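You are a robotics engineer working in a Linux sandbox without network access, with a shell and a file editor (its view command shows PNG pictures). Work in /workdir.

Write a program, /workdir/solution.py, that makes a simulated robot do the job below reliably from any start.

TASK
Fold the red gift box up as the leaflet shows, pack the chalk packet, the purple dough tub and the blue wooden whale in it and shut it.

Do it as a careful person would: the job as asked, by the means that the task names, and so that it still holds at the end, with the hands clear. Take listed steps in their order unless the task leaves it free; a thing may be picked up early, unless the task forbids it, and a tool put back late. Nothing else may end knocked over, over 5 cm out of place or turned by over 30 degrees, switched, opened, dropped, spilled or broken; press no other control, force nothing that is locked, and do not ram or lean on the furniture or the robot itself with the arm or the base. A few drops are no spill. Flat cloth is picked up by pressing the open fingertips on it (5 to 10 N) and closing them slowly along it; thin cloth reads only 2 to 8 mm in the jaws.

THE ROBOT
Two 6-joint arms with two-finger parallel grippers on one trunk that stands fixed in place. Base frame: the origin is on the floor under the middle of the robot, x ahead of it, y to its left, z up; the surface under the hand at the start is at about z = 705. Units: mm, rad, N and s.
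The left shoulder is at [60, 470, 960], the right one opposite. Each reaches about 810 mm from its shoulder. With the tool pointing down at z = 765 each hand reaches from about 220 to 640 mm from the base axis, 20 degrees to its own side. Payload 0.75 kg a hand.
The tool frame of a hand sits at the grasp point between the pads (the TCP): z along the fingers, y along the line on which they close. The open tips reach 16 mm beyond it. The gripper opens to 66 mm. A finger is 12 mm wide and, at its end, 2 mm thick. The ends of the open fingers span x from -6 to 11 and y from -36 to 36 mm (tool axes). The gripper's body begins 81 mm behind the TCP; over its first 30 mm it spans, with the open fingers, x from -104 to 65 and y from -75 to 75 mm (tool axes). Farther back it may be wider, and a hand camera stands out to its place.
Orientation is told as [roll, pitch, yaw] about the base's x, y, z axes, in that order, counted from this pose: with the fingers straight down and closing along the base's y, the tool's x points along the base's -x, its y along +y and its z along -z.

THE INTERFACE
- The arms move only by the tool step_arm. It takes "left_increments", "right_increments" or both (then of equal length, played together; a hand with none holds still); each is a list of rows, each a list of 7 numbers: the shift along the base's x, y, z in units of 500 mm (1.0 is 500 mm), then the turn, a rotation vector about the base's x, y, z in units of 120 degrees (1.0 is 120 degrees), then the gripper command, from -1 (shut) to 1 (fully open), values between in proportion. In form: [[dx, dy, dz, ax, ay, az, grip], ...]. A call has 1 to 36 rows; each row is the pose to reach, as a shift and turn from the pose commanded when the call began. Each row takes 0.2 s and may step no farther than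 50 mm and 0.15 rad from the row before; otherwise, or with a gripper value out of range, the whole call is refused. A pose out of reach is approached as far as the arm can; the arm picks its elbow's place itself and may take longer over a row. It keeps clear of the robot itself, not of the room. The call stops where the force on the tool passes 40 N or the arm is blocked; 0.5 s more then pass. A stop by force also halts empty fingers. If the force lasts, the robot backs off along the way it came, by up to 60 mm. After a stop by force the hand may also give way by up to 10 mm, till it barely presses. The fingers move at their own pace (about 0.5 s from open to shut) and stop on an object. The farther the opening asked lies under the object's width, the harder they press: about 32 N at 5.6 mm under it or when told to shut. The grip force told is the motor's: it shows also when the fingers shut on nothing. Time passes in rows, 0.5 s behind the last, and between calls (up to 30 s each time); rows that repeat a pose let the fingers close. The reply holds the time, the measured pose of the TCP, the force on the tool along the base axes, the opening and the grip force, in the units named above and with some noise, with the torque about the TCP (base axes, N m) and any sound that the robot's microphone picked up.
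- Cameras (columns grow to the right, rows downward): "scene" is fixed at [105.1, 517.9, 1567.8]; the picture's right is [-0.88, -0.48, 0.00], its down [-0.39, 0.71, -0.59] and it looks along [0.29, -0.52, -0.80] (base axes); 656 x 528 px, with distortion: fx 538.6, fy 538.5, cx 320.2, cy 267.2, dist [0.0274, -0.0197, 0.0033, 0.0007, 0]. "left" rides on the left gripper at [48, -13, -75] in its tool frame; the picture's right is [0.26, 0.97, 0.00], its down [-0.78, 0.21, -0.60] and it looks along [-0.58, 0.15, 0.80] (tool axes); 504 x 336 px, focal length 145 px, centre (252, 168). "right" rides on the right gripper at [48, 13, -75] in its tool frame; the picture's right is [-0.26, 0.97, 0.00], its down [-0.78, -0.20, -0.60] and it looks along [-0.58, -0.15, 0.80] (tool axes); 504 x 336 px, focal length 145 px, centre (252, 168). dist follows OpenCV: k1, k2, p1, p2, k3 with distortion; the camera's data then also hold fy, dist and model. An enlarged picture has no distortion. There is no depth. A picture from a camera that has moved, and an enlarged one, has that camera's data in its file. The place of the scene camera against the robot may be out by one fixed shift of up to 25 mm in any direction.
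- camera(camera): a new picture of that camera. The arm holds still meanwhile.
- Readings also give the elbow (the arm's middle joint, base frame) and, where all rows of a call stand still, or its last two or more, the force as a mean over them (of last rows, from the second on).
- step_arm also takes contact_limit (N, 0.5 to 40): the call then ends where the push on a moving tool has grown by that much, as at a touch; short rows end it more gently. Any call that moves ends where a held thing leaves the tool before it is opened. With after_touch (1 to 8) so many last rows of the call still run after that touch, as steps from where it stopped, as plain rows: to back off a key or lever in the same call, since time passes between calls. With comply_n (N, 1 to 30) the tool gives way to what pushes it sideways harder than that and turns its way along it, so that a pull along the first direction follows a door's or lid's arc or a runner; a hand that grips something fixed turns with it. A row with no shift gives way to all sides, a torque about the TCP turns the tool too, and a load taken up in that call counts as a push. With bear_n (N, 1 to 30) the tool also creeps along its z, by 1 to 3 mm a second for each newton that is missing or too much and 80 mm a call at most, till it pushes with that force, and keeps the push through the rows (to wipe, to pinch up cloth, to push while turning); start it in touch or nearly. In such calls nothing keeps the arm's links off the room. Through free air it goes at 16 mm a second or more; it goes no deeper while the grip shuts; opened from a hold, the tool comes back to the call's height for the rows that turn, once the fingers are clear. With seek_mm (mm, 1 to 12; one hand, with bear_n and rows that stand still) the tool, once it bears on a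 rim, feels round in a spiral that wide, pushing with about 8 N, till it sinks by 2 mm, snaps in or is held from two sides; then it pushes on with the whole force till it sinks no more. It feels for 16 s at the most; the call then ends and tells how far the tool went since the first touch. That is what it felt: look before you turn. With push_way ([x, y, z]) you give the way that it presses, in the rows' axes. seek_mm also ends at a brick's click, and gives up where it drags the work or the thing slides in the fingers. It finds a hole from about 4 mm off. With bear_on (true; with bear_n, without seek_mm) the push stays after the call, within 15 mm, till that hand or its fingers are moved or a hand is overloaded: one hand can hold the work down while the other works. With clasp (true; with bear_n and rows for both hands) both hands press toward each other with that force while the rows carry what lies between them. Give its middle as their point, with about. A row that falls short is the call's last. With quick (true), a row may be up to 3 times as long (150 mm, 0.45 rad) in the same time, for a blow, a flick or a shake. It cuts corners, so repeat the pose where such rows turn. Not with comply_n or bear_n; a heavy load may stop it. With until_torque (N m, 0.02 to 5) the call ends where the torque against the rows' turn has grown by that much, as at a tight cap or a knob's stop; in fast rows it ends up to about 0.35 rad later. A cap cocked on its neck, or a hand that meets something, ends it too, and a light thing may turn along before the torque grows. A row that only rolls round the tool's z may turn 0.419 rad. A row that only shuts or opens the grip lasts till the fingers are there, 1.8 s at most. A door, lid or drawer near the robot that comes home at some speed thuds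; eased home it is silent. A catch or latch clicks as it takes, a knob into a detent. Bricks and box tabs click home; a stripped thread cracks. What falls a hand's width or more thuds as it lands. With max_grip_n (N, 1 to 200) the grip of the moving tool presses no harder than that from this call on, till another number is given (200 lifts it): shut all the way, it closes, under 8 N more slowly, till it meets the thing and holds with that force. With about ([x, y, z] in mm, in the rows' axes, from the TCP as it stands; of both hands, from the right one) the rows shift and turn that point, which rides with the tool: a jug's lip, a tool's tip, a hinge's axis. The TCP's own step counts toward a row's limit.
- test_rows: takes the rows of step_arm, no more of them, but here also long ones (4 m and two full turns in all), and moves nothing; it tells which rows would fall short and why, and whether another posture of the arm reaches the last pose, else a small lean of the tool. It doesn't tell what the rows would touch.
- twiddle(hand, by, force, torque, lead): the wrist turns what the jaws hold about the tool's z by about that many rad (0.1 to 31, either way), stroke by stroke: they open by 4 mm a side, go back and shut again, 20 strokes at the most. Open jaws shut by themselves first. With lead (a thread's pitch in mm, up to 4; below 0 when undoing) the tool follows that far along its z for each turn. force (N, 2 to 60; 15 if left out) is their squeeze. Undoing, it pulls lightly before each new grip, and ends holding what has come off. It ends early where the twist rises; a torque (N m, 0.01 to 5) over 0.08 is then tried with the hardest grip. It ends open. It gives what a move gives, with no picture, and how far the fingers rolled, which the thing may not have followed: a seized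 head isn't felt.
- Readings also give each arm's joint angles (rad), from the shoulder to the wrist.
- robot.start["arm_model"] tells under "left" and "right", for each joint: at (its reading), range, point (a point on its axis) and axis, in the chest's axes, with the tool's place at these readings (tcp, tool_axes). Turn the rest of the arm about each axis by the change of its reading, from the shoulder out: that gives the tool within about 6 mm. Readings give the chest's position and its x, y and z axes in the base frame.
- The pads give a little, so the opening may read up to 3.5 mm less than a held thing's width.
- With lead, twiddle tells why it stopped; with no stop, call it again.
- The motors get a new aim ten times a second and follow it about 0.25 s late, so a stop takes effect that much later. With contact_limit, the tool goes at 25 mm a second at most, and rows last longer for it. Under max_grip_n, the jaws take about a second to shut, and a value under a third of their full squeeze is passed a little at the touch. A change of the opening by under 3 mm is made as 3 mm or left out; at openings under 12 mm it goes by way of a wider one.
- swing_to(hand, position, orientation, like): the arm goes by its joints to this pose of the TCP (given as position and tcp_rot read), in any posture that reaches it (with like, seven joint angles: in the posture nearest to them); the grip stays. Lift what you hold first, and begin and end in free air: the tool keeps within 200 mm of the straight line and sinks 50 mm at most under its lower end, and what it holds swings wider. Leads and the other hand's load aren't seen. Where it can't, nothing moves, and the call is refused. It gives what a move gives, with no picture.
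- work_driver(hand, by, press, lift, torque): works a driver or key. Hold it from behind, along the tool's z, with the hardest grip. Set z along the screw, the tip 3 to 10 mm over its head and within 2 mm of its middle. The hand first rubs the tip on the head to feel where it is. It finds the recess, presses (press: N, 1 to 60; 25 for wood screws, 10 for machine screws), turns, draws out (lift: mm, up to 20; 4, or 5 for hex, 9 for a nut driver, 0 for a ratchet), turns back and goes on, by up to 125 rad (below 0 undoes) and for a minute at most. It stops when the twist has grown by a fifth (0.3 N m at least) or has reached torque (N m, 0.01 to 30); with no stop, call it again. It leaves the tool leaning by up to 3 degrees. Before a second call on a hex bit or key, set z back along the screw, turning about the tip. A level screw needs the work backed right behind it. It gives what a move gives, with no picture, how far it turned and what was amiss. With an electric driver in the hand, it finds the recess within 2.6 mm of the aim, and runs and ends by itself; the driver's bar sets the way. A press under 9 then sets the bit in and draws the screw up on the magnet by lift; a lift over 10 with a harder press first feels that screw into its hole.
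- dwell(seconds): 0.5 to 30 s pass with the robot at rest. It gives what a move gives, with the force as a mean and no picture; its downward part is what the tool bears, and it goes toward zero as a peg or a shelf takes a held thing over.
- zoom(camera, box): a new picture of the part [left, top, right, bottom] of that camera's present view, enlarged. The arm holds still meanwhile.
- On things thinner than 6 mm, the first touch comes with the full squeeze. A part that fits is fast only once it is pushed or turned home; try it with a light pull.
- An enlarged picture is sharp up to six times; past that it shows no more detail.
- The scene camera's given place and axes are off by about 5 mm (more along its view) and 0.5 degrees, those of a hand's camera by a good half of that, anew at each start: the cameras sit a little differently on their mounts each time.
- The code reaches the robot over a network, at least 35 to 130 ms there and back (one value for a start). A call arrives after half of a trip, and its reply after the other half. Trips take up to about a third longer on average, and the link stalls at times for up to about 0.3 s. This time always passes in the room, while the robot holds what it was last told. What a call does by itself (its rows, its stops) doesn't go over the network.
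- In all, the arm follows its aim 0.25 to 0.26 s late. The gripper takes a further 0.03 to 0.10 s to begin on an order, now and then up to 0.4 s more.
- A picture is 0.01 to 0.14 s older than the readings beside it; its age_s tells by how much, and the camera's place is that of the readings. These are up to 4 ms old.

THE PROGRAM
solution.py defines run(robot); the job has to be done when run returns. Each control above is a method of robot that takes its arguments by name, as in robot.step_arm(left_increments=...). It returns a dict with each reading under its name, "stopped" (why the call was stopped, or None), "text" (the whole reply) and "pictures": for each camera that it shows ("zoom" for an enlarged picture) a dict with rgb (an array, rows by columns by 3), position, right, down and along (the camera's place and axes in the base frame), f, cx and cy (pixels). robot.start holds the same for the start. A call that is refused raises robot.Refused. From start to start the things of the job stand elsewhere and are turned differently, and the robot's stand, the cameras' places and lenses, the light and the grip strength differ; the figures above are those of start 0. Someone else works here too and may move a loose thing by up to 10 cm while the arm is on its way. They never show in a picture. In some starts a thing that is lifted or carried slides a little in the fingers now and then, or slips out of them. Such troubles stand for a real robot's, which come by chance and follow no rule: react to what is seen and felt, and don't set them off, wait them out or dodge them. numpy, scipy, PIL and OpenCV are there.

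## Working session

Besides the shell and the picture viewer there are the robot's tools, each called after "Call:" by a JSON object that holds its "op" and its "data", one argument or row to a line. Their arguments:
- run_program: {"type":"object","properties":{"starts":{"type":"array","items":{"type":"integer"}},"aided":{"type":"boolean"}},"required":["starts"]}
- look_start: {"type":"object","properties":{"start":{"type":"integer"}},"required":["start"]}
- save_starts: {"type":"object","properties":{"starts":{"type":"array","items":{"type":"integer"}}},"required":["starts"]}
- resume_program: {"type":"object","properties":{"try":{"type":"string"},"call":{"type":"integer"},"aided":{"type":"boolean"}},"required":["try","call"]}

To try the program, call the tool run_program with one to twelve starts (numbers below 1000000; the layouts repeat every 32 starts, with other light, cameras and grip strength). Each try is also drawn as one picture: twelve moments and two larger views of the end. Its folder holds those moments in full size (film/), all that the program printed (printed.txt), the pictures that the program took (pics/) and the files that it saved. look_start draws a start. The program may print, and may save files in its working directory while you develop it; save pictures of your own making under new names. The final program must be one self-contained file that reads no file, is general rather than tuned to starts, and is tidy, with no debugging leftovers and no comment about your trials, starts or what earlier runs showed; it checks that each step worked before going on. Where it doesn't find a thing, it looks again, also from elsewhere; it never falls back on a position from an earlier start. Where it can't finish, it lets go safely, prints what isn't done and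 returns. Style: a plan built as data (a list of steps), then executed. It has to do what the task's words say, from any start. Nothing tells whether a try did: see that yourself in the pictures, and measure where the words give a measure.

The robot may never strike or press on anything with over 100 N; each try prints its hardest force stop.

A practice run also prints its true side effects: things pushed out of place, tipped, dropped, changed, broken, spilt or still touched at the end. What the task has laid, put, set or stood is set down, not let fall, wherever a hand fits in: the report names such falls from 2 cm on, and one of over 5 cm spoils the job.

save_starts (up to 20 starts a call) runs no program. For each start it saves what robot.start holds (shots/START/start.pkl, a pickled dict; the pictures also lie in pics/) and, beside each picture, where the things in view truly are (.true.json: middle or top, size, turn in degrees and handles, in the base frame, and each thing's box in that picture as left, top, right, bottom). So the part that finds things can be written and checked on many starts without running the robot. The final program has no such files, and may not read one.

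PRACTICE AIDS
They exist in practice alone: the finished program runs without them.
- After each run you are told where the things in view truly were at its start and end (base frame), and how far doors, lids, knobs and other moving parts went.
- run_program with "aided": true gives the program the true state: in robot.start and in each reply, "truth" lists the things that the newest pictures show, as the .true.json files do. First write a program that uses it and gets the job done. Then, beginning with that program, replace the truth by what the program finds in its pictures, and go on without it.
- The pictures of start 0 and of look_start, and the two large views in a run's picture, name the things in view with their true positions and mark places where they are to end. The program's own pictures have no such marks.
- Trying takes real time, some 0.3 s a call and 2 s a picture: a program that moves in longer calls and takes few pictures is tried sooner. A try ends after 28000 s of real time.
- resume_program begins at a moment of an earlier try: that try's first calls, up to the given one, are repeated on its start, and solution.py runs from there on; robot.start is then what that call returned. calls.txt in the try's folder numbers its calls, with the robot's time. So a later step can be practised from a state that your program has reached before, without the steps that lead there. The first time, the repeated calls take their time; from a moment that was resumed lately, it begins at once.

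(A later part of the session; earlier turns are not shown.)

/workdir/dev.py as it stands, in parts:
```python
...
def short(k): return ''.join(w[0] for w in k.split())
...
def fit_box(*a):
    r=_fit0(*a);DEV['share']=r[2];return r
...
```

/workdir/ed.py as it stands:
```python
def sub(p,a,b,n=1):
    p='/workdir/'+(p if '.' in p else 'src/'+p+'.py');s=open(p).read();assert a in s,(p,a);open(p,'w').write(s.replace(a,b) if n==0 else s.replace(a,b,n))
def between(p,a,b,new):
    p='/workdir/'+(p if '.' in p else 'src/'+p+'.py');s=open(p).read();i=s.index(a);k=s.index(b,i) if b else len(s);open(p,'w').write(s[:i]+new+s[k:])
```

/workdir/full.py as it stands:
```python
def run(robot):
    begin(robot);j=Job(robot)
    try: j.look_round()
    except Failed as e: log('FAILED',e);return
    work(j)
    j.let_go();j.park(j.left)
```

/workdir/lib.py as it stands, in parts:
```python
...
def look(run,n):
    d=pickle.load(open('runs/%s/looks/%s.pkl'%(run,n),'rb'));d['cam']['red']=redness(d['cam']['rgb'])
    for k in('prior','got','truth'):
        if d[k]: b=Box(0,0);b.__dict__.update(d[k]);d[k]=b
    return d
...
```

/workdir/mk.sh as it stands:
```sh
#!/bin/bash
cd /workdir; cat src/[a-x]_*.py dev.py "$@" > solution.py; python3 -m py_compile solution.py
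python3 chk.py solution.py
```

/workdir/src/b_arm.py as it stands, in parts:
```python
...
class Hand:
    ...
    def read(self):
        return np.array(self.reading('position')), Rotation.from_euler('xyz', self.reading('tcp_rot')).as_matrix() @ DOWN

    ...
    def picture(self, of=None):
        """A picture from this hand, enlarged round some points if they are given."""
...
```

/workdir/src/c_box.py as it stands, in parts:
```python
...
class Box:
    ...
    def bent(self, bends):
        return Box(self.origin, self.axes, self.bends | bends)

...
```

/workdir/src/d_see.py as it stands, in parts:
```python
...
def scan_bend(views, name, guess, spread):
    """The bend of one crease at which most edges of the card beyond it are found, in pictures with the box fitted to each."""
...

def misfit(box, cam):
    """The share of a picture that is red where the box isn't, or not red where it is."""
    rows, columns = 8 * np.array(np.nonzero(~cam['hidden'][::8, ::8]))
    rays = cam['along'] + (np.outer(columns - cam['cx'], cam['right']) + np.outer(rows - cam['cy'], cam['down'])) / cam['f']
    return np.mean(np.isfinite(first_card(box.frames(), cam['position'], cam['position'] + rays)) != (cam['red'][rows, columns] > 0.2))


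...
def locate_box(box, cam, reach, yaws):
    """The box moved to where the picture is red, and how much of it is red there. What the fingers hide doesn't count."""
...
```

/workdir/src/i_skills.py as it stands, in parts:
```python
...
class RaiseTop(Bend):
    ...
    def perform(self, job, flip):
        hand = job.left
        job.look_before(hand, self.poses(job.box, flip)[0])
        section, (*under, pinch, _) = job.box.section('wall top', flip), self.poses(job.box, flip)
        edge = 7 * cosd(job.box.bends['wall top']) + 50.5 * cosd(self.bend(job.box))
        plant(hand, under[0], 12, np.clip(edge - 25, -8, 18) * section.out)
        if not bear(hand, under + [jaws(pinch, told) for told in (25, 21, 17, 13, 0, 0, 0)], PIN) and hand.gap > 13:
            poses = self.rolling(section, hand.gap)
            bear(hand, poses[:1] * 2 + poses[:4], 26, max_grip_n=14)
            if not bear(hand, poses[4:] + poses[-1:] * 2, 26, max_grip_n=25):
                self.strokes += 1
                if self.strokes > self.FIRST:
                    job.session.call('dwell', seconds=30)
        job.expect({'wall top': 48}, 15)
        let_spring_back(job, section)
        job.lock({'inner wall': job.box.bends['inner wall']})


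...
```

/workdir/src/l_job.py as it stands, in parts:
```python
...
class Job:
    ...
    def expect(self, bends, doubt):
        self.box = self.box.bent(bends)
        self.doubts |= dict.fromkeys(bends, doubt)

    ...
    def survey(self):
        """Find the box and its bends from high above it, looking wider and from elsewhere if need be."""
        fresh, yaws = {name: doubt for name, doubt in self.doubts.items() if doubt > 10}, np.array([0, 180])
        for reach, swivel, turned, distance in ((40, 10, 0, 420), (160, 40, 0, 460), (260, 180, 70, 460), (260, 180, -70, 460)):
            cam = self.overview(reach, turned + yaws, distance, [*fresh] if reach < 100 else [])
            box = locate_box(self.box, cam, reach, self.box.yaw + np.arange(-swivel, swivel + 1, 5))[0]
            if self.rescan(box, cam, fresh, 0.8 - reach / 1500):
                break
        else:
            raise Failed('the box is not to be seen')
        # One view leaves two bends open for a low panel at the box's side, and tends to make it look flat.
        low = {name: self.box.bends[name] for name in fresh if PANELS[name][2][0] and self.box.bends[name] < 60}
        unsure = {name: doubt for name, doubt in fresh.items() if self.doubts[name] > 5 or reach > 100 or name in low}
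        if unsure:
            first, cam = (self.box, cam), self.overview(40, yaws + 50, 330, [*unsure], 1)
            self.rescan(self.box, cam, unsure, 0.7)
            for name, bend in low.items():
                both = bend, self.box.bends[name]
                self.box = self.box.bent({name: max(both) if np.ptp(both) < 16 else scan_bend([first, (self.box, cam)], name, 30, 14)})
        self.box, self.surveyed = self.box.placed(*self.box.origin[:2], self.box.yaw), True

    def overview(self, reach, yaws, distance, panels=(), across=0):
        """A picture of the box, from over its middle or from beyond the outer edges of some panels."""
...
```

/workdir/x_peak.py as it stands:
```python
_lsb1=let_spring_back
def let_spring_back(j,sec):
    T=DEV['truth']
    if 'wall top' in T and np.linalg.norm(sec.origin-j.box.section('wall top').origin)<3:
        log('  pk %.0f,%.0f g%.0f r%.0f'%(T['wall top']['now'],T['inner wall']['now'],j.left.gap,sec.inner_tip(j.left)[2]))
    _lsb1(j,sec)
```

View /workdir/v.png

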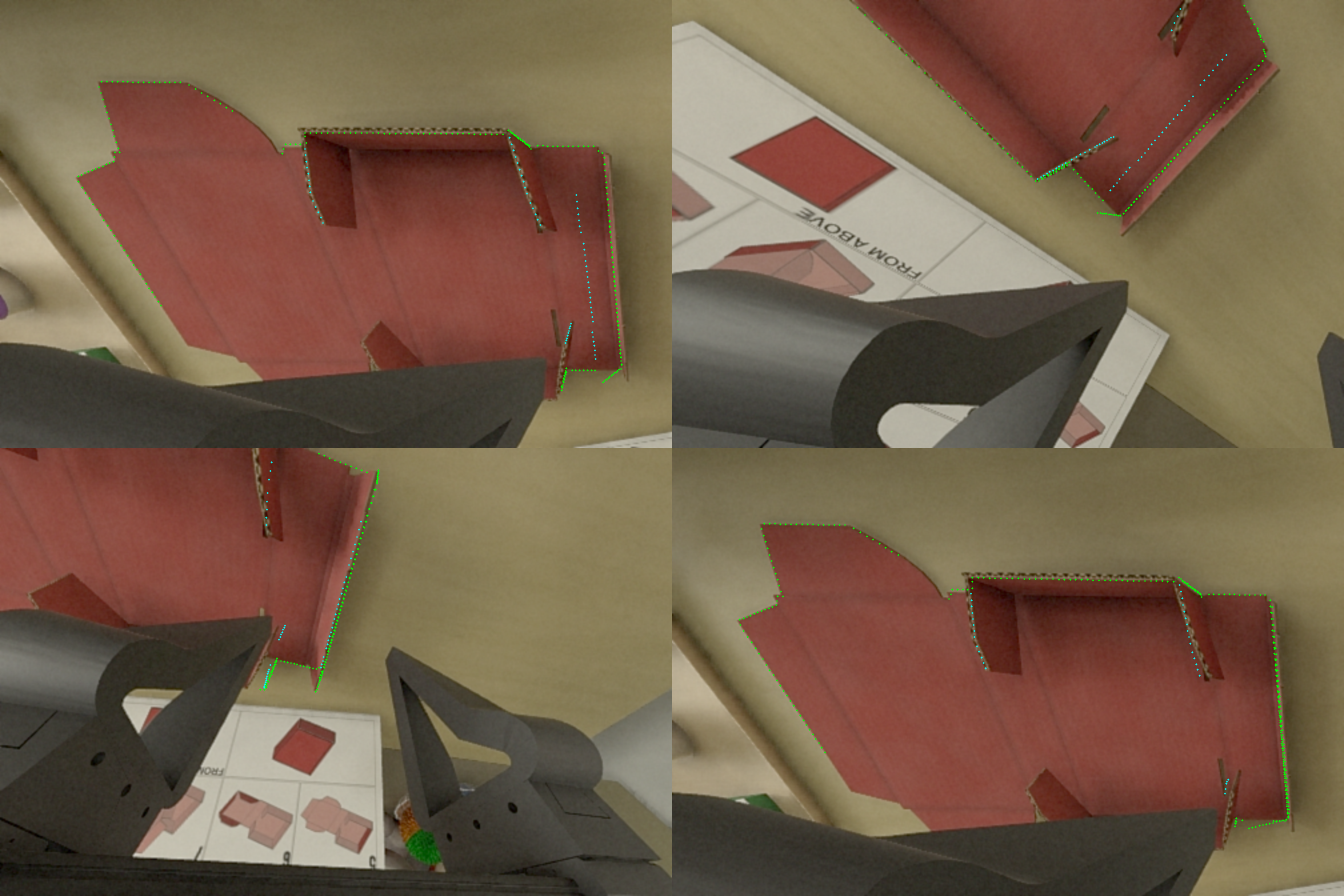

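```bash
cd /workdir; python3 - <<'E'
from ed import *
sub('d_see','''def misfit(box, cam):''','''def find_bend(box, cam, name, guess, spread, others):
    """The box with one bend searched for in a picture. A panel seen edge-on misleads, so a poor match is tried from other starts."""
    found = []
    for start in dict.fromkeys((box.bends[name], guess, guess - 1.6 * spread, guess + 1.6 * spread)):
        trial = fit_box(box.bent({name: start}), cam, [4, 4, 1, 0.2, 0.2, 1.5], others)[0]
        trial = trial.bent({name: scan_bend([(trial, cam)], name, start, spread)})
        found.append((fit_box(trial, cam, [2, 2, 1, 0.2, 0.2, 0.5], others | {name: 3})[2] - 0.04 * bool(found), trial))
        if found[-1][0] > 0.92:
            break
    return max(found, key=lambda trial: trial[0])[1]


def misfit(box, cam):''')
E
sed -i 's/def let_spring_back(j,sec):/def let_spring_back(j,sec,*a):/; s/_lsb1(j,sec)/_lsb1(j,sec,*a)/' x_peak.py
./mk.sh full.py; cat > t.py <<'E'
exec(open('lib.py').read())
import glob,multiprocessing as mp
cv2.setNumThreads(1)
def one(a):
    run,n=a;d=look(run,n);cam=d['cam'];fresh={k:v for k,v in d['doubts'].items() if v>10}
    if d['kind']!='S' or not fresh or not d['truth'] or not set(fresh)<=d['fresh']: return
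    b0=locate_box(d['prior'],cam,40,d['prior'].yaw+np.arange(-10,11,5))[0];res=[]
    for new in (0,1):
        box=b0
        for name,doubt in fresh.items():
            o={k:3 for k in d['doubts'] if k!=name}
            if new: box=find_bend(box,cam,name,box.bends[name],doubt,o)
            else:
                box=fit_box(box,cam,[4,4,1,.2,.2,1.5],o)[0];box=box.bent({name:scan_bend([(box,cam)],name,box.bends[name],doubt)})
        box,_,s=fit_box(box,cam,[4,4,2,.3,.3,1.5],d['doubts'])
        T=d['truth'].bends
        res.append(({k:round(box.bends[k]-T[k]+(k=='wall top')*(box.bends['inner wall']-T['inner wall'])) for k in fresh},round(float(s),2)))
    return run,n,{short(k):round(T[k]) for k in fresh},res
jobs=[(r[5:],f[-7:-4]) for r in sorted(glob.glob('runs/149_*')+glob.glob('runs/150_*')) for f in sorted(glob.glob(r+'/looks/[0-9][0-9][0-9].pkl'))]
with mp.Pool(os.cpu_count()) as p: R=[r for r in p.map(one,jobs,4) if r]
print(len(R),os.cpu_count(),[sum(max(map(abs,r[3][i][0].values()))>10 for r in R) for i in (0,1)],'low share',sum(r[3][1][1]<0.9 for r in R))
for r in R:
    if max(max(map(abs,x[0].values())) for x in r[3])>10: print(r[0][4:],r[1],r[2],*[(list(x[0].values()),x[1]) for x in r[3]])
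E
export OMP_NUM_THREADS=1 OPENBLAS_NUM_THREADS=1; time python3 t.py
```

```text
398 2 [41, 38] low share 55
start14 440 {'lfe': 69} ([13], 0.89) ([13], 0.89)
start18 209 {'rs': 90, 'rfe': -18, 'rbe': -19} ([0, 20, 16], 0.97) ([0, 20, 16], 0.97)
start18 586 {'llw': 3} ([41], 0.98) ([41], 0.98)
start23 190 {'ls': 91, 'lfe': -24, 'lbe': -24} ([-1, 0, 21], 0.87) ([2, 0, 1], 0.9)
start23 222 {'rfe': 72} ([13], 0.87) ([13], 0.87)
start28 222 {'rs': 88, 'rfe': -12, 'rbe': -12} ([-2, 18, 21], 0.97) ([-2, 18, 21], 0.97)
start28 235 {'rs': 91, 'rfe': -22, 'rbe': -22} ([1, 1, 20], 0.92) ([1, 1, 20], 0.92)
start31 266 {'rfe': 70} ([13], 0.94) ([13], 0.94)
start100 211 {'rfe': 72} ([11], 0.95) ([11], 0.95)
start100 587 {'llw': 1} ([42], 0.97) ([42], 0.97)
start100 608 {'llw': 15} ([16], 0.97) ([16], 0.97)
start103 374 {'wt': 26} ([28], 0.89) ([58], 0.96)
start103 467 {'fw': 43} ([-38], 0.01) ([-38], 0.01)
start103 470 {'fw': 41} ([-39], 0.0) ([-39], 0.0)
start103 473 {'fw': 41} ([42], 0.0) ([42], 0.0)
start103 476 {'fw': 41} ([42], 0.0) ([42], 0.0)
start103 479 {'fw': 41} ([-39], 0.0) ([-39], 0.0)
start103 482 {'fw': 41} ([-36], 0.0) ([-36], 0.0)
start103 485 {'fw': 41} ([42], 0.0) ([42], 0.0)
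start103 488 {'fw': 41} ([42], 0.0) ([42], 0.0)
start103 491 {'fw': 41} ([-36], 0.0) ([-36], 0.0)
start103 494 {'fw': 40} ([-39], 0.0) ([-39], 0.0)
start103 497 {'fw': 40} ([42], 0.0) ([42], 0.0)
start103 500 {'fw': 40} ([42], 0.0) ([42], 0.0)
start103 503 {'fw': 41} ([-43], 0.01) ([-43], 0.01)
start103 506 {'fw': 41} ([-39], 0.0) ([-39], 0.0)
start103 509 {'fw': 41} ([42], 0.0) ([42], 0.0)
start103 512 {'fw': 41} ([42], 0.0) ([42], 0.0)
start103 515 {'fw': 42} ([-37], 0.0) ([-37], 0.0)
start103 518 {'fw': 41} ([-36], 0.0) ([-36], 0.0)
start103 521 {'fw': 41} ([42], 0.0) ([42], 0.0)
start103 524 {'fw': 41} ([42], 0.0) ([42], 0.0)
start103 527 {'fw': 42} ([-34], 0.0) ([-34], 0.0)
start103 530 {'fw': 41} ([-33], 0.0) ([-33], 0.0)
start103 533 {'fw': 41} ([42], 0.0) ([42], 0.0)
start103 536 {'fw': 41} ([42], 0.0) ([42], 0.0)
start124 244 {'rs': 88, 'rfe': -14, 'rbe': -14} ([0, 12, 15], 0.96) ([0, 12, 15], 0.96)
start124 408 {'wt': 25} ([27], 0.88) ([2], 0.96)
start124 423 {'wt': 26} ([57], 0.88) ([57], 0.88)
start124 437 {'wt': 24} ([59], 0.85) ([2], 0.94)
start97 567 {'llw': 6} ([35], 0.97) ([35], 0.97)
real	3m39.992s
user	7m13.998s
sys	0m1.252s
```

```bash
cd /workdir; python3 - <<'E'
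from ed import *
between('d_see','def find_bend','def misfit','')
sub('l_job','''        for reach, swivel, turned, distance in ((40, 10, 0, 420), (160, 40, 0, 460), (260, 180, 70, 460), (260, 180, -70, 460)):
            cam = self.overview(reach, turned + yaws, distance, [*fresh] if reach < 100 else [])
''','''        outer = [name for name in fresh if name != 'wall top']      # from beyond that one, the inner wall is seen edge-on
        for reach, swivel, turned, distance in ((40, 10, 0, 420), (160, 40, 0, 460), (260, 180, 70, 460), (260, 180, -70, 460)):
            cam = self.overview(reach, turned + yaws, distance, outer if reach < 100 else [])
''')
sub('i_skills',"job.expect({'wall top': 48}, 15)","job.expect({'wall top': min(job.box.bends['wall top'] + 18, 55)}, 15)")
E
cat src/j_pack.py src/k_shut.py; ./mk.sh x_peak.py full.py
```

```text
# ---------------------------------------------------------------- packing

PRESENTS = CHALK, TUB, WHALE


def about_z(degrees):
    return Rotation.from_euler('z', np.reshape(degrees, (-1, 1)), degrees=True).as_matrix().reshape(*np.shape(degrees), 3, 3)


def grasps_of(present):
    """Poses of the hand on a present, in the present's own axes, and how awkward each of them is."""
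    poses, costs = [], []
    for flip, lean, roll in product((0, 180), (0, 18, -18, 35, -35), (0, 8, -8)):
        axes = turn(Z, flip) @ turn(Y, lean) @ turn(X, roll) @ DOWN
        height = 6 + 4 * abs(sind(lean)) + present.width / 2 * abs(sind(roll))
        poses.append(((present.grip_at, 0, height) - TIP * axes[:, 2], axes))
        costs.append(abs(lean) / 150 + abs(roll) / 20)
    return *stacked(poses), np.array(costs)


def holding(spots, p, r):
    """The poses of a hand with the grasp (p, r) on a present at spots (x, y, z, yaw)."""
    turns = about_z(spots[..., 3])
    return spots[..., :3] + (turns @ p[..., None])[..., 0], turns @ r


def way_between(source, target, height):
    """Spots from a source up to a height, across, and down to a target."""
    change = target - source
    change[..., 3] = wrap(change[..., 3])
    way = source[..., None, :] + change[..., None, :] * np.array([0, 0, 0.25, 0.5, 0.75, 1, 1])[:, None]
    way[..., 1:-1, 2] = TABLE + height
    return way


class Pack(Step):
    """Put a present in its place in the box; if no hand reaches both, the right hand first sets it down for the left."""

    tries, GRIP, OVER_TRAY, OVER_WALL = 6, 9, 46, 68

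    def __init__(self, present, slot, yaw):
        self.present, self.slot, self.yaw = present, slot, yaw
        self.name = f'pack the {present.name}'

    def slots(self, box):
        return np.array([(*box.at(*self.slot, CARD), box.yaw + self.yaw + half) for half in (0, 180)])

    def poses(self, box, flip):
        p, r, _ = grasps_of(self.present)
        pose = holding(self.slots(box)[int(flip > 0)], p[0], r[0])
        return [raised(pose, self.OVER_WALL), pose]

    def eases(self, job, places, which):
        """The lid must not stand between the box and the tray, and a spot that both hands reach should stay free."""
        points, eases = self.free_spots(job)
        free = job.box.distance(places.seen_from(points[:12] + 30 * Z, which)) > 80
        return np.minimum(super().eases(job, places, which),
                          np.minimum(0.9 + 2 * cosd(places.all[which, 2]), np.max(free * eases[:12], 1, initial=0.1)))

    def beyond(self, job):
        """How far the present lies outside the part of the floor that the lid's flaps leave free."""
        corners = job.box.local(self.present.corners(*job.places[self.present.name]))[:, :2]
        return np.maximum((-79, -61) - corners, corners - (79, 74)).max()

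    def done(self, job):
        return self.beyond(job) <= 0

    def will_do(self, job):
        return self.beyond(job) < 10

    def rate(self, job, hand, sources, targets, height):
        """How easily a hand takes the present from each source to each target with each grasp."""
        p, r, costs = grasps_of(self.present)
        p, r = holding(way_between(sources[:, None, None], targets[:, None], height), p[:, None], r[:, None])
        fingers = on_hand(FINGERS - np.sign(FINGERS) * Y * (OPEN - self.present.width - 8) / 2, p, r)
        body = on_hand(BODY, p, r)
        gaps = [job.room.clearance(body) / 25, job.box.distance(body) / 12, 0.4 + job.box.distance(fingers) / 12]
        gaps += [0.3 + other.distance(fingers, *job.places[other.name]) / 15 for other in PRESENTS if other is not self.present]
        return np.min([np.minimum(hand.arm.margins(p, r) / 0.2, 1), *[gap.min((-1, -2)) for gap in gaps]], 0) - costs

    def free_spots(self, job):
        """Spots on the table or in the tray where only the box may be in the way, and how easily both hands reach them."""
        room, points = job.room, level_grid(np.array([400, 0, TABLE]), 200, 20).reshape(-1, 3)
        free = room.in_tray(points, -52) | (room.clearance(points + 15 * Z) > 50) & (points[:, 0] > room.front + 50)
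        for other in PRESENTS:
            free &= (other is self.present) | (other.distance(points, *job.places[other.name]) > 55)
        points = points[free]
        eases = (720 - np.hypot(points[:, 0] - job.left.arm.shoulder[0], np.abs(points[:, 1]) + job.left.arm.shoulder[1])) / 60
        return points[np.argsort(-eases)], -np.sort(-eases)

    def halfway_spots(self, job):
        points = self.free_spots(job)[0]
        points = points[job.box.distance(points + 30 * Z) > 70]
        return np.array([(*job.on_ground(point), yaw) for point in points[:12:2] for yaw in range(0, 360, 30)])

    def choose(self, job):
        """The hand, grasp, source and target of the next carry, and its height."""
        place, yaw = job.places[self.present.name]
        sources = np.array([(*place, yaw + more) for more in (range(0, 180, 30) if self.present is TUB else (0,))])
        slots, spots = self.slots(job.box), self.halfway_spots(job)
        options = [(hand, slots, self.OVER_WALL, self.rate(job, hand, sources, slots, self.OVER_WALL)) for hand in (job.left, job.right)]
        if max(option[3].max() for option in options) < 0.5 and len(spots):
            onward = self.rate(job, job.left, spots, slots, self.OVER_WALL).max((1, 2))[:, None]
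            first = self.rate(job, job.right, sources, spots, self.OVER_TRAY)
            options.append((job.right, spots, self.OVER_TRAY, 0.8 * np.minimum(first, onward) + 0.1 * (first + onward) - 0.15))
        hand, targets, height, eases = max(options, key=lambda option: option[3].max())
        source, target, grasp = np.unravel_index(eases.argmax(), eases.shape)
        if eases.max() < -0.7:
            raise Failed('it lies where no hand can take it')
        return hand, [part[grasp] for part in grasps_of(self.present)[:2]], sources[source], targets[target], height

    def pick(self, job, hand, grasp, spot):
        """Close in on the present by sight and grip it. Gives the spot where it was."""
        present = self.present
        job.make_way_for(hand)
        job.approach(hand, hand.arm.pulled_in(raised(holding(spot, *grasp), 110)))
        for _ in range(2):
            seen = present.find(hand.view(spot[:3] + block((-75, 75), (-75, 75), 0, 20)), spot[:3], 24)
            turned = seen and (seen[1] - spot[3] + present.symmetry / 2) % present.symmetry - present.symmetry / 2
            if not seen or abs(turned) > 30:
                raise Failed(f'the {present.name} is not where it was')
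            spot = np.r_[seen[0], spot[3] + turned * (present is not TUB)]
            hand.fly(raised(holding(spot, *grasp), 38), within=1.5)
        if hand.move(holding(spot, *grasp), step=4, contact_limit=16) and hand.pose()[0][2] > holding(spot, *grasp)[0][2] + 6:
            raise Failed('the hand met something on its way down')
        hand.grip(self.GRIP)
        if abs(hand.gap - present.width) > 8:
            raise Failed(f'the hand has missed the {present.name}')
        return spot

    def perform(self, job, variant):
        present = self.present
        job.find(present)
        if self.done(job):
            return
        hand, grasp, source, target, height = self.choose(job)
        way = list(zip(*holding(way_between(self.pick(job, hand, grasp, source), target, height), *grasp)))
        stopped = hand.move(*way[1:-1], (None,), step=14, swivel=0.07, carrying=True) or \
            hand.move(raised(way[-1], 14), step=6, carrying=True)
        job.places[present.name] = job.on_ground(fingertips(hand.pose())), target[3]
        if stopped or hand.gap < present.width - 10:
            raise Failed(f'the {present.name} has not come along')
        hand.move(raised(way[-1], -2), step=1.5, contact_limit=9)
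        hand.move(jaws(hand.pose(), hand.gap + 9), (None,), (None,))
        hand.move(raised(hand.goal, 75), step=12)
        job.find(present)
        job.park(job.right)
# ---------------------------------------------------------------- shutting

class Shut(Step):
    """The left hand swings the lid over and presses it home; the right one steadies the box and then steers the flap into it."""

    name, variants, moving = 'shut the lid', list(product((0, 180), (0, 30, -30))), offspring('lid')
    # The bends of the back wall and the lid, and the lean of the left hand.
    OVER = [(60, 12, 62), (75, 14, 62), (88, 17, 58), (89, 40, 50), (89, 58, 45)]
    HOME = [(88, 85, 36), (89, 89, 30), (90, 91, 28)]
    # The right fingertip's e and h from the front crease, and its lean.
    STEADY, RISE = [(22, 70, 42), (20, 42, 42), (CARD + 3, 42, 42)], [(26, 55, 45), (30, 135, 55), (14, 135, 55)]
    # The left hand's course as above, with the right fingertip's e and h.
    STEER = [(89, 58, 45, 14, 135), (89, 58, 45, -10, 110), (88, 64, 45, -14, 96), (87, 70, 45, -17, 82),
             (87, 75, 45, -20, 72), (87, 79, 43, -21, 68), (87, 82, 42, -12, 68)]
    # The bends of the back wall, the lid and its flap when shut, and when more and more open.
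    STATES = [dict(zip(('back wall', 'lid', 'lid flap'), bends))
              for bends in ((88, 92, 88), (86, 82, 92), (85, 73, 85), (82, 64, 75), (78, 57, 75), (70, 45, 75),
                            (52, 52, 80))]

    def __init__(self):
        self.misses, self.shut = 0, False

    def on_lid(self, box, flip, wall, lid, lean):
        back = box.section('back wall')
        axes = tool(heading(back.out) + flip, heading(back.out), lean)
        return back.point(*lid_point(wall, lid, 105)) - (TIP + 2) * axes[:, 2], axes, 40

    def in_front(self, box, slant, e, h, lean=55):
        front = box.section('front wall')
        axes = tool(heading(front.out) + slant + 180, heading(front.out) + slant, lean)
        return front.point(e, h) - TIP * axes[:, 2], axes, 0

    def swing_over(self, box, flip):
        """The left hand's way from behind the lid, as it stands, till the wings are in the box."""
        wall, lid = box.bends['back wall'], box.bends['lid']
        ahead = [at for at in self.OVER[:-1] if sum(at[:2]) > wall + lid] + self.OVER[-1:]
        first = self.on_lid(box, flip, wall, lid, ahead[0][2])
        clear = (25 + 40 * max(0, cosd(wall + lid))) * box.axes[:, 1] + 25 * max(0, -cosd(wall + lid)) * Z
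        return [shifted(first, clear), first, *[self.on_lid(box, flip, *at) for at in ahead]]

    def tracks(self, job, variant):
        flip, slant = variant
        return {job.left: self.swing_over(job.box, flip) + [self.on_lid(job.box, flip, *self.HOME[-1])],
                job.right: [self.in_front(job.box, slant, *at) for at in self.STEADY + self.RISE + [self.STEER[-2][3:]]]}

    def done(self, job):
        return self.shut

    def perform(self, job, variant):
        (flip, slant), left, right = variant, job.left, job.right
        behind, over = partial(self.on_lid, job.box, flip), self.swing_over(job.box, flip)
        job.park(left)
        job.look_before(right, self.in_front(job.box, slant, *self.STEADY[-1]))
        in_front = partial(self.in_front, job.box, slant)
        right.fly(*[in_front(*at) for at in self.STEADY], within=1.5)
        job.approach(left, over[0])
        left.move(*over[1:], (None,), step=5)
        right.move(*[in_front(*at) for at in self.RISE], step=8)
        rows = between_rows(self.STEER, 6) - (0, 0, 0, 3 * self.misses, 0)
        stopped = play_together({left: [behind(*row[:3]) for row in rows], right: [in_front(*row[3:]) for row in rows]},
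                                contact_limit=16)
        right.move(in_front(20, 85), in_front(28, 150), step=8)
        if not stopped:
            left.move(*[behind(*at) for at in self.HOME], (None,), (None,), step=2, contact_limit=12)
            for _ in range(3):
                job.session.call('dwell', seconds=30)       # creases that are held lose some of their spring
        left.move(raised(shifted(left.goal, 20 * job.box.axes[:, 1]), 110), step=8)
        job.park(right)
        self.misses += 1
        self.inspect(job)

    def inspect(self, job):
        """See from the side, by its outline, how far the lid stands open."""
        middle = job.box.at(0, 0, 60)
        slants = [(job.box.yaw + side, lean) for lean in (45, 35) for side in (180, 0, -135, -45, -90, 135, 45)]
        job.look_at(job.left, middle, (0, 90, 180, -90), 320, slants)
        bends, share = job.tell_apart(job.left.view(middle + block((-150, 150), (-150, 150), -60, 90)), self.STATES, 4)
        self.shut = job.surveyed = bends is self.STATES[0] and share > 0.85
```

Call:
{"op": "run_program", "data": {
  "starts": [131,134,139,140,143,144],
  "aided": true
}}

```text
start 131: the program ran to its end; ended at 2357 s after 1017 calls; force stops 0; side effects: none; picture: runs/154_start131/film.png
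truly, at the start (base frame, mm): red gift box middle [451.0, 280.0, 706.0], turned 149.0 degrees; chalk packet middle [526.0, -184.0, 720.0], turned -93.0 degrees; red gift box inside top [450.0, 279.0, 708.0], turned 149.0 degrees; purple dough tub middle [439.0, -181.0, 725.0], turned -98.0 degrees; blue wooden whale middle [359.0, -154.0, 720.0], turned -106.0 degrees; tray of presents middle [440.0, -172.0, 712.0], turned -98.0 degrees; red gift box lid flap middle [300.0, 30.0, 706.0], turned to 0.0 degrees (shut 90.0, open 0.0); red gift box left lid wing middle [437.0, 52.0, 706.0], turned to 0.0 degrees (shut 90.0, open 0.0); red gift box lid middle [348.0, 109.0, 706.0], turned to 0.0 degrees (shut 90.0, open 0.0); red gift box right lid wing middle [255.0, 162.0, 706.0], turned to 0.0 degrees (shut 90.0, open 0.0); red gift box back wall middle [398.0, 193.0, 706.0], turned to -0.0 degrees (shut 90.0, open 0.0); blue cylinder block middle [658.0, -143.0, 724.0], turned -73.0 degrees; red gift box right back ear middle [298.0, 253.0, 706.0], turned to 0.0 degrees (shut 90.0, open 0.0); middle birch drawer middle [431.0, -228.0, 591.0], slid to 0.0 (shut 0.0, open 304.0); green hexagon block middle [658.0, -249.0, 724.0], turned -39.0 degrees; blue stacking ring middle [635.0, -20.0, 714.0], turned -90.0 degrees
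truly, at the end (base frame, mm): red gift box middle [415.0, 155.0, 706.0], turned 13.0 degrees; chalk packet middle [376.0, 147.0, 718.0], turned 102.0 degrees; red gift box inside top [414.0, 157.0, 708.0], turned 13.0 degrees; purple dough tub middle [434.0, 198.0, 723.0], turned 4.0 degrees; blue wooden whale middle [447.0, 137.0, 718.0], turned -167.0 degrees; glockenspiel mallet middle [562.0, -420.0, 713.0], turned -90.0 degrees; sponge middle [585.0, -635.0, 721.0]; red gift box back wall middle [397.0, 231.0, 732.0], turned to 87.8 degrees (shut 90.0, open 0.0); red gift box left back ear middle [337.0, 212.0, 732.0], turned to 91.6 degrees (shut 90.0, open 0.0); red gift box right back ear middle [460.0, 241.0, 732.0], turned to 89.5 degrees (shut 90.0, open 0.0); red gift box lid middle [413.0, 162.0, 754.0], turned to 94.5 degrees (shut 90.0, open 0.0)
truly, parts that move: red gift box lid flap turns from 90 (shut) to 0 (open) degrees: 0 at the start, 0 to 128.1 on the way, 85.2 at the end; red gift box left lid wing turns from 90 (shut) to 0 (open) degrees: 0 at the start, 0 to 162.7 on the way, 97.3 at the end; red gift box lid turns from 90 (shut) to 0 (open) degrees: 0 at the start, -0.3 to 94.5 on the way, 94.5 at the end; red gift box right lid wing turns from 90 (shut) to 0 (open) degrees: 0 at the start, 0 to 159.5 on the way, 95.5 at the end; red gift box back wall turns from 90 (shut) to 0 (open) degrees: -0 at the start, -1.2 to 90.5 on the way, 87.8 at the end; red gift box right back ear turns from 90 (shut) to 0 (open) degrees: 0 at the start, -35.8 to 147.6 on the way, 89.5 at the end; middle birch drawer slides from 0 (shut) to 304 (open) mm: 0 at the start, 0 to 0 on the way, 0 at the end; red gift box left back ear turns from 90 (shut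) to 0 (open) degrees: 0 at the start, -24.2 to 164.5 on the way, 91.6 at the end

start 134: the program ran to its end; ended at 3038 s after 1470 calls; force stops 5, the hardest at 40 N; side effects: none; picture: runs/154_start134/film.png
truly, at the start (base frame, mm): red gift box middle [481.0, 361.0, 706.0], turned -170.0 degrees; chalk packet middle [570.0, -90.0, 720.0], turned -94.0 degrees; red gift box inside top [481.0, 360.0, 708.0], turned -170.0 degrees; purple dough tub middle [483.0, -86.0, 725.0], turned -99.0 degrees; blue wooden whale middle [403.0, -59.0, 720.0], turned -107.0 degrees; red gift box back wall middle [499.0, 261.0, 706.0], turned to -0.0 degrees (shut 90.0, open 0.0); red gift box right back ear middle [383.0, 241.0, 706.0], turned to 0.0 degrees (shut 90.0, open 0.0); red gift box right side middle [366.0, 341.0, 706.0], turned to 0.0 degrees (shut 90.0, open 0.0); red gift box lid middle [515.0, 165.0, 706.0], turned to 0.0 degrees (shut 90.0, open 0.0); red gift box right lid wing middle [411.0, 144.0, 706.0], turned to 0.0 degrees (shut 90.0, open 0.0); red gift box front wall middle [464.0, 462.0, 706.0], turned to -0.0 degrees (shut 90.0, open 0.0); red gift box left back ear middle [614.0, 281.0, 706.0], turned to 0.0 degrees (shut 90.0, open 0.0); tray of presents middle [485.0, -77.0, 712.0], turned -99.0 degrees; red gift box right front ear middle [348.0, 442.0, 706.0], turned to -0.0 degrees (shut 90.0, open 0.0); red gift box left side middle [597.0, 381.0, 706.0], turned to 0.0 degrees (shut 90.0, open 0.0); red gift box wall top middle [459.0, 491.0, 706.0], turned to -0.0 degrees (shut 90.0, open 0.0)
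truly, at the end (base frame, mm): red gift box middle [458.0, 169.0, 706.0], turned -13.0 degrees; chalk packet middle [427.0, 174.0, 718.0], turned -102.0 degrees; red gift box inside top [458.0, 171.0, 708.0], turned -13.0 degrees; purple dough tub middle [500.0, 201.0, 723.0], turned 100.0 degrees; blue wooden whale middle [491.0, 136.0, 718.0], turned 168.0 degrees; red gift box left back ear middle [413.0, 255.0, 732.0], turned to 89.5 degrees (shut 90.0, open 0.0); red gift box back wall middle [476.0, 244.0, 732.0], turned to 87.7 degrees (shut 90.0, open 0.0); red gift box left lid wing middle [376.0, 193.0, 735.0], turned to 96.6 degrees (shut 90.0, open 0.0); sponge middle [635.0, -535.0, 721.0]; red gift box left side middle [369.0, 190.0, 732.0], turned to 90.0 degrees (shut 90.0, open 0.0); red gift box lid middle [459.0, 176.0, 754.0], turned to 94.9 degrees (shut 90.0, open 0.0); glockenspiel mallet middle [612.0, -320.0, 713.0], turned -90.0 degrees; red gift box right back ear middle [536.0, 226.0, 732.0], turned to 89.7 degrees (shut 90.0, open 0.0); dial middle [635.0, -710.0, 753.0], turned to 0.0 degrees (shut 0.0, open 355.0)
truly, parts that move: red gift box back wall turns from 90 (shut) to 0 (open) degrees: -0 at the start, -1.5 to 90.5 on the way, 87.7 at the end; red gift box right back ear turns from 90 (shut) to 0 (open) degrees: 0 at the start, -57.5 to 159.9 on the way, 89.7 at the end; red gift box right side turns from 90 (shut) to 0 (open) degrees: 0 at the start, 0 to 155.8 on the way, 90.4 at the end; red gift box lid turns from 90 (shut) to 0 (open) degrees: 0 at the start, -0.3 to 94.9 on the way, 94.9 at the end; red gift box right lid wing turns from 90 (shut) to 0 (open) degrees: 0 at the start, 0 to 158.5 on the way, 94.6 at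 the end; red gift box front wall turns from 90 (shut) to 0 (open) degrees: -0 at the start, -0.3 to 90.4 on the way, 89.5 at the end; red gift box left back ear turns from 90 (shut) to 0 (open) degrees: 0 at the start, -26.2 to 144.9 on the way, 89.5 at the end; red gift box right front ear turns from 90 (shut) to 0 (open) degrees: -0 at the start, -57.2 to 141.2 on the way, 89.6 at the end

start 139: the program ran to its end; ended at 2189 s after 996 calls; force stops 0; side effects: none; picture: runs/154_start139/film.png
truly, at the start (base frame, mm): red gift box middle [390.0, 165.0, 706.0], turned 178.0 degrees; chalk packet middle [519.0, -275.0, 720.0], turned -87.0 degrees; red gift box inside top [390.0, 163.0, 708.0], turned 178.0 degrees; purple dough tub middle [432.0, -282.0, 725.0], turned -92.0 degrees; blue wooden whale middle [350.0, -264.0, 720.0], turned -100.0 degrees; tray of presents middle [433.0, -272.0, 712.0], turned -92.0 degrees; red gift box back wall middle [387.0, 62.0, 706.0], turned to -0.0 degrees (shut 90.0, open 0.0); red gift box lid flap middle [380.0, -127.0, 706.0], turned to 0.0 degrees (shut 90.0, open 0.0); red gift box left back ear middle [504.0, 59.0, 706.0], turned to 0.0 degrees (shut 90.0, open 0.0); red gift box left side middle [508.0, 160.0, 706.0], turned to 0.0 degrees (shut 90.0, open 0.0); red gift box right back ear middle [270.0, 67.0, 706.0], turned to 0.0 degrees (shut 90.0, open 0.0); red gift box right side middle [273.0, 169.0, 706.0], turned to -0.0 degrees (shut 90.0, open 0.0); red gift box lid middle [383.0, -35.0, 706.0], turned to 0.0 degrees (shut 90.0, open 0.0); red gift box left lid wing middle [489.0, -42.0, 706.0], turned to 0.0 degrees (shut 90.0, open 0.0); red gift box front wall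 middle [394.0, 267.0, 706.0], turned to -0.0 degrees (shut 90.0, open 0.0); red gift box right lid wing middle [277.0, -34.0, 706.0], turned to 0.0 degrees (shut 90.0, open 0.0)
truly, at the end (base frame, mm): red gift box middle [428.0, 149.0, 706.0], turned 26.0 degrees; red gift box inside top [428.0, 150.0, 708.0], turned 26.0 degrees; glockenspiel mallet middle [562.0, -520.0, 713.0], turned -90.0 degrees; tray of presents middle [433.0, -272.0, 712.0], turned -92.0 degrees; red gift box right back ear middle [453.0, 242.0, 732.0], turned to 89.5 degrees (shut 90.0, open 0.0); red gift box back wall middle [395.0, 219.0, 732.0], turned to 87.7 degrees (shut 90.0, open 0.0); red gift box left back ear middle [340.0, 187.0, 732.0], turned to 90.0 degrees (shut 90.0, open 0.0); toy glockenspiel middle [650.0, -520.0, 718.0], turned -90.0 degrees
truly, parts that move: red gift box back wall turns from 90 (shut) to 0 (open) degrees: -0 at the start, -0.3 to 90.5 on the way, 87.7 at the end; red gift box lid flap turns from 90 (shut) to 0 (open) degrees: 0 at the start, 0 to 128.1 on the way, 85.4 at the end; red gift box left back ear turns from 90 (shut) to 0 (open) degrees: 0 at the start, -14.8 to 165.3 on the way, 90 at the end; red gift box left side turns from 90 (shut) to 0 (open) degrees: 0 at the start, 0 to 141.8 on the way, 89.7 at the end; red gift box right back ear turns from 90 (shut) to 0 (open) degrees: 0 at the start, -37.5 to 150.3 on the way, 89.5 at the end; red gift box right side turns from 90 (shut) to 0 (open) degrees: -0 at the start, -0 to 150.5 on the way, 89.6 at the end; red gift box lid turns from 90 (shut) to 0 (open) degrees: 0 at the start, -0.3 to 94.3 on the way, 94.3 at the end; red gift box left lid wing turns from 90 (shut) to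 0 (open) degrees: 0 at the start, 0 to 155 on the way, 92.1 at the end

start 140: the program ran to its end; ended at 2377 s after 1083 calls; force stops 0; side effects: none; picture: runs/154_start140/film.png
truly, at the start (base frame, mm): red gift box middle [436.0, 269.0, 706.0], turned -7.0 degrees; chalk packet middle [405.0, -145.0, 720.0], turned 112.0 degrees; red gift box inside top [436.0, 270.0, 708.0], turned -7.0 degrees; purple dough tub middle [484.0, -110.0, 725.0], turned 107.0 degrees; blue wooden whale middle [568.0, -100.0, 720.0], turned 99.0 degrees; dial middle [635.0, -760.0, 753.0], turned to 0.0 degrees (shut 0.0, open 355.0); kitchen timer middle [635.0, -760.0, 722.0], turned -100.0 degrees; red gift box front wall middle [423.0, 167.0, 706.0], turned to -0.0 degrees (shut 90.0, open 0.0); red gift box wall top middle [419.0, 138.0, 706.0], turned to -0.0 degrees (shut 90.0, open 0.0); red gift box left front ear middle [307.0, 181.0, 706.0], turned to -0.0 degrees (shut 90.0, open 0.0); red gift box inner wall middle [416.0, 110.0, 706.0], turned to -0.0 degrees (shut 90.0, open 0.0); red gift box left side middle [320.0, 283.0, 706.0], turned to -0.0 degrees (shut 90.0, open 0.0); red gift box right front ear middle [539.0, 152.0, 706.0], turned to -0.0 degrees (shut 90.0, open 0.0); red gift box right side middle [552.0, 254.0, 706.0], turned to 0.0 degrees (shut 90.0, open 0.0); red gift box back wall middle [449.0, 370.0, 706.0], turned to -0.0 degrees (shut 90.0, open 0.0); red gift box left back ear middle [332.0, 384.0, 706.0], turned to 0.0 degrees (shut 90.0, open 0.0)
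truly, at the end (base frame, mm): red gift box middle [434.0, 176.0, 706.0], turned -9.0 degrees; chalk packet middle [396.0, 184.0, 718.0], turned 82.0 degrees; red gift box inside top [434.0, 178.0, 708.0], turned -9.0 degrees; purple dough tub middle [471.0, 219.0, 723.0], turned -142.0 degrees; blue wooden whale middle [459.0, 154.0, 718.0], turned 171.0 degrees; red gift box left back ear middle [383.0, 258.0, 732.0], turned to 89.6 degrees (shut 90.0, open 0.0); red gift box back wall middle [445.0, 253.0, 732.0], turned to 87.7 degrees (shut 90.0, open 0.0); red gift box left lid wing middle [349.0, 194.0, 735.0], turned to 91.0 degrees (shut 90.0, open 0.0); red gift box left side middle [343.0, 190.0, 732.0], turned to 89.9 degrees (shut 90.0, open 0.0); red gift box right back ear middle [507.0, 239.0, 732.0], turned to 89.5 degrees (shut 90.0, open 0.0); glockenspiel mallet middle [612.0, -370.0, 713.0], turned -90.0 degrees; red gift box lid middle [435.0, 183.0, 754.0], turned to 94.7 degrees (shut 90.0, open 0.0); sponge middle [635.0, -585.0, 721.0]
truly, parts that move: dial turns from 0 (shut) to 355 (open) degrees: 0 at the start, 0 to 0 on the way, 0 at the end; red gift box front wall turns from 90 (shut) to 0 (open) degrees: -0 at the start, -0.3 to 91.5 on the way, 89.5 at the end; red gift box wall top turns from 90 (shut) to 0 (open) degrees: -0 at the start, -0 to 106 on the way, 92.4 at the end; red gift box left front ear turns from 90 (shut) to 0 (open) degrees: -0 at the start, -27.8 to 143.9 on the way, 89.6 at the end; red gift box inner wall turns from 90 (shut) to 0 (open) degrees: -0 at the start, -0 to 105.4 on the way, 86.8 at the end; red gift box left side turns from 90 (shut) to 0 (open) degrees: -0 at the start, -0 to 148.1 on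 the way, 89.9 at the end; red gift box right front ear turns from 90 (shut) to 0 (open) degrees: -0 at the start, -21.8 to 133.9 on the way, 89.6 at the end; red gift box right side turns from 90 (shut) to 0 (open) degrees: 0 at the start, 0 to 143.9 on the way, 89.7 at the end

start 143: the program ran to its end; ended at 2393 s after 1114 calls; force stops 0; side effects: none; picture: runs/154_start143/film.png
truly, at the start (base frame, mm): red gift box middle [504.0, 239.0, 706.0], turned 153.0 degrees; chalk packet middle [573.0, -151.0, 720.0], turned -77.0 degrees; red gift box inside top [504.0, 238.0, 708.0], turned 153.0 degrees; purple dough tub middle [489.0, -172.0, 725.0], turned -82.0 degrees; blue wooden whale middle [405.0, -168.0, 720.0], turned -90.0 degrees; red gift box lid flap middle [370.0, -20.0, 706.0], turned to 0.0 degrees (shut 90.0, open 0.0); red gift box right back ear middle [354.0, 203.0, 706.0], turned to 0.0 degrees (shut 90.0, open 0.0); red gift box right side middle [400.0, 293.0, 706.0], turned to 0.0 degrees (shut 90.0, open 0.0); red gift box back wall middle [457.0, 149.0, 706.0], turned to -0.0 degrees (shut 90.0, open 0.0); tray of presents middle [488.0, -162.0, 712.0], turned -82.0 degrees; red gift box right lid wing middle [317.0, 109.0, 706.0], turned to 0.0 degrees (shut 90.0, open 0.0); red gift box lid middle [413.0, 62.0, 706.0], turned to 0.0 degrees (shut 90.0, open 0.0); red gift box right front ear middle [448.0, 384.0, 706.0], turned to -0.0 degrees (shut 90.0, open 0.0); red gift box left lid wing middle [506.0, 11.0, 706.0], turned to 0.0 degrees (shut 90.0, open 0.0); red gift box front wall middle [552.0, 330.0, 706.0], turned to -0.0 degrees (shut 90.0, open 0.0); red gift box left back ear middle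 [562.0, 95.0, 706.0], turned to 0.0 degrees (shut 90.0, open 0.0)
truly, at the end (base frame, mm): red gift box middle [442.0, 151.0, 706.0], turned -10.0 degrees; chalk packet middle [405.0, 152.0, 718.0], turned -100.0 degrees; red gift box inside top [442.0, 152.0, 708.0], turned -10.0 degrees; purple dough tub middle [478.0, 181.0, 723.0], turned -127.0 degrees; blue wooden whale middle [463.0, 120.0, 718.0], turned 171.0 degrees; red gift box left back ear middle [393.0, 233.0, 732.0], turned to 90.5 degrees (shut 90.0, open 0.0); glockenspiel mallet middle [612.0, -420.0, 713.0], turned -90.0 degrees; red gift box back wall middle [455.0, 227.0, 732.0], turned to 87.7 degrees (shut 90.0, open 0.0); sponge middle [635.0, -635.0, 721.0]; red gift box left lid wing middle [358.0, 170.0, 735.0], turned to 92.7 degrees (shut 90.0, open 0.0)
truly, parts that move: red gift box lid flap turns from 90 (shut) to 0 (open) degrees: 0 at the start, 0 to 129 on the way, 85 at the end; red gift box right back ear turns from 90 (shut) to 0 (open) degrees: 0 at the start, -34.2 to 150.1 on the way, 89.5 at the end; red gift box right side turns from 90 (shut) to 0 (open) degrees: 0 at the start, 0 to 149.6 on the way, 89.9 at the end; red gift box back wall turns from 90 (shut) to 0 (open) degrees: -0 at the start, -1 to 90.5 on the way, 87.7 at the end; red gift box right lid wing turns from 90 (shut) to 0 (open) degrees: 0 at the start, 0 to 161 on the way, 96.2 at the end; red gift box lid turns from 90 (shut) to 0 (open) degrees: 0 at the start, -1.4 to 94.8 on the way, 94.8 at the end; red gift box right front ear turns from 90 (shut) to 0 (open) degrees: -0 at the start, -33.8 to 141.7 on the way, 89.6 at the end; red gift box left lid wing turns from 90 (shut) to 0 (open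) degrees: 0 at the start, 0 to 155.5 on the way, 92.7 at the end

start 144: the program ran to its end; ended at 2256 s after 1002 calls; force stops 0; side effects: none; picture: runs/154_start144/film.png
truly, at the start (base frame, mm): red gift box middle [382.0, 343.0, 706.0], turned 172.0 degrees; chalk packet middle [489.0, -144.0, 720.0], turned -90.0 degrees; red gift box inside top [382.0, 341.0, 708.0], turned 172.0 degrees; purple dough tub middle [402.0, -146.0, 725.0], turned -95.0 degrees; blue wooden whale middle [321.0, -124.0, 720.0], turned -103.0 degrees; dial middle [535.0, -760.0, 753.0], turned to 0.0 degrees (shut 0.0, open 355.0); kitchen timer middle [535.0, -760.0, 722.0], turned -100.0 degrees; sponge middle [535.0, -585.0, 721.0]; table lamp switch middle [661.0, -720.0, 797.0], slid to -0.0 (shut 0.0, open 2.0); table lamp middle [745.0, -720.0, 915.0], turned -90.0 degrees; red gift box back wall middle [369.0, 242.0, 706.0], turned to -0.0 degrees (shut 90.0, open 0.0); red gift box lid middle [356.0, 146.0, 706.0], turned to 0.0 degrees (shut 90.0, open 0.0); red gift box left back ear middle [485.0, 227.0, 706.0], turned to 0.0 degrees (shut 90.0, open 0.0); red gift box right back ear middle [253.0, 258.0, 706.0], turned to 0.0 degrees (shut 90.0, open 0.0); red gift box left lid wing middle [461.0, 128.0, 706.0], turned to 0.0 degrees (shut 90.0, open 0.0); red gift box right lid wing middle [250.0, 157.0, 706.0], turned to 0.0 degrees (shut 90.0, open 0.0)
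truly, at the end (base frame, mm): red gift box middle [411.0, 173.0, 706.0], turned -22.0 degrees; chalk packet middle [381.0, 183.0, 718.0], turned -112.0 degrees; red gift box inside top [412.0, 174.0, 708.0], turned -22.0 degrees; sponge middle [535.0, -585.0, 721.0]; glockenspiel mallet middle [512.0, -370.0, 713.0], turned -90.0 degrees; red gift box left back ear middle [381.0, 264.0, 731.0], turned to 90.2 degrees (shut 90.0, open 0.0); red gift box back wall middle [441.0, 244.0, 732.0], turned to 87.7 degrees (shut 90.0, open 0.0); dial middle [535.0, -760.0, 753.0], turned to 0.0 degrees (shut 0.0, open 355.0); red gift box left lid wing middle [332.0, 210.0, 735.0], turned to 89.8 degrees (shut 90.0, open 0.0); red gift box left side middle [327.0, 207.0, 732.0], turned to 91.2 degrees (shut 90.0, open 0.0); toy glockenspiel middle [600.0, -370.0, 718.0], turned -90.0 degrees; red gift box lid middle [414.0, 179.0, 755.0], turned to 94.6 degrees (shut 90.0, open 0.0); kitchen timer middle [535.0, -760.0, 722.0], turned -100.0 degrees; right birch drawer middle [381.0, -599.0, 591.0], slid to 0.0 (shut 0.0, open 304.0); gift box leaflet middle [696.0, 386.0, 838.0], turned -94.0 degrees; red gift box right back ear middle [498.0, 217.0, 732.0], turned to 89.5 degrees (shut 90.0, open 0.0)
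truly, parts that move: dial turns from 0 (shut) to 355 (open) degrees: 0 at the start, 0 to 0 on the way, 0 at the end; table lamp switch slides from 0 (shut) to 2 (open) mm: -0 at the start, -0 to -0 on the way, -0 at the end; red gift box back wall turns from 90 (shut) to 0 (open) degrees: -0 at the start, -0.6 to 90.6 on the way, 87.7 at the end; red gift box lid turns from 90 (shut) to 0 (open) degrees: 0 at the start, -0.3 to 94.6 on the way, 94.6 at the end; red gift box left back ear turns from 90 (shut) to 0 (open) degrees: 0 at the start, -20.3 to 160 on the way, 90.2 at the end; red gift box right back ear turns from 90 (shut) to 0 (open) degrees: 0 at the start, -29.2 to 156.2 on the way, 89.5 at the end; red gift box left lid wing turns from 90 (shut) to 0 (open) degrees: 0 at the start, 0 to 151 on the way, 89.8 at the end; red gift box right lid wing turns from 90 (shut) to 0 (open) degrees: 0 at the start, 0 to 158.3 on the way, 94.5 at the end
```

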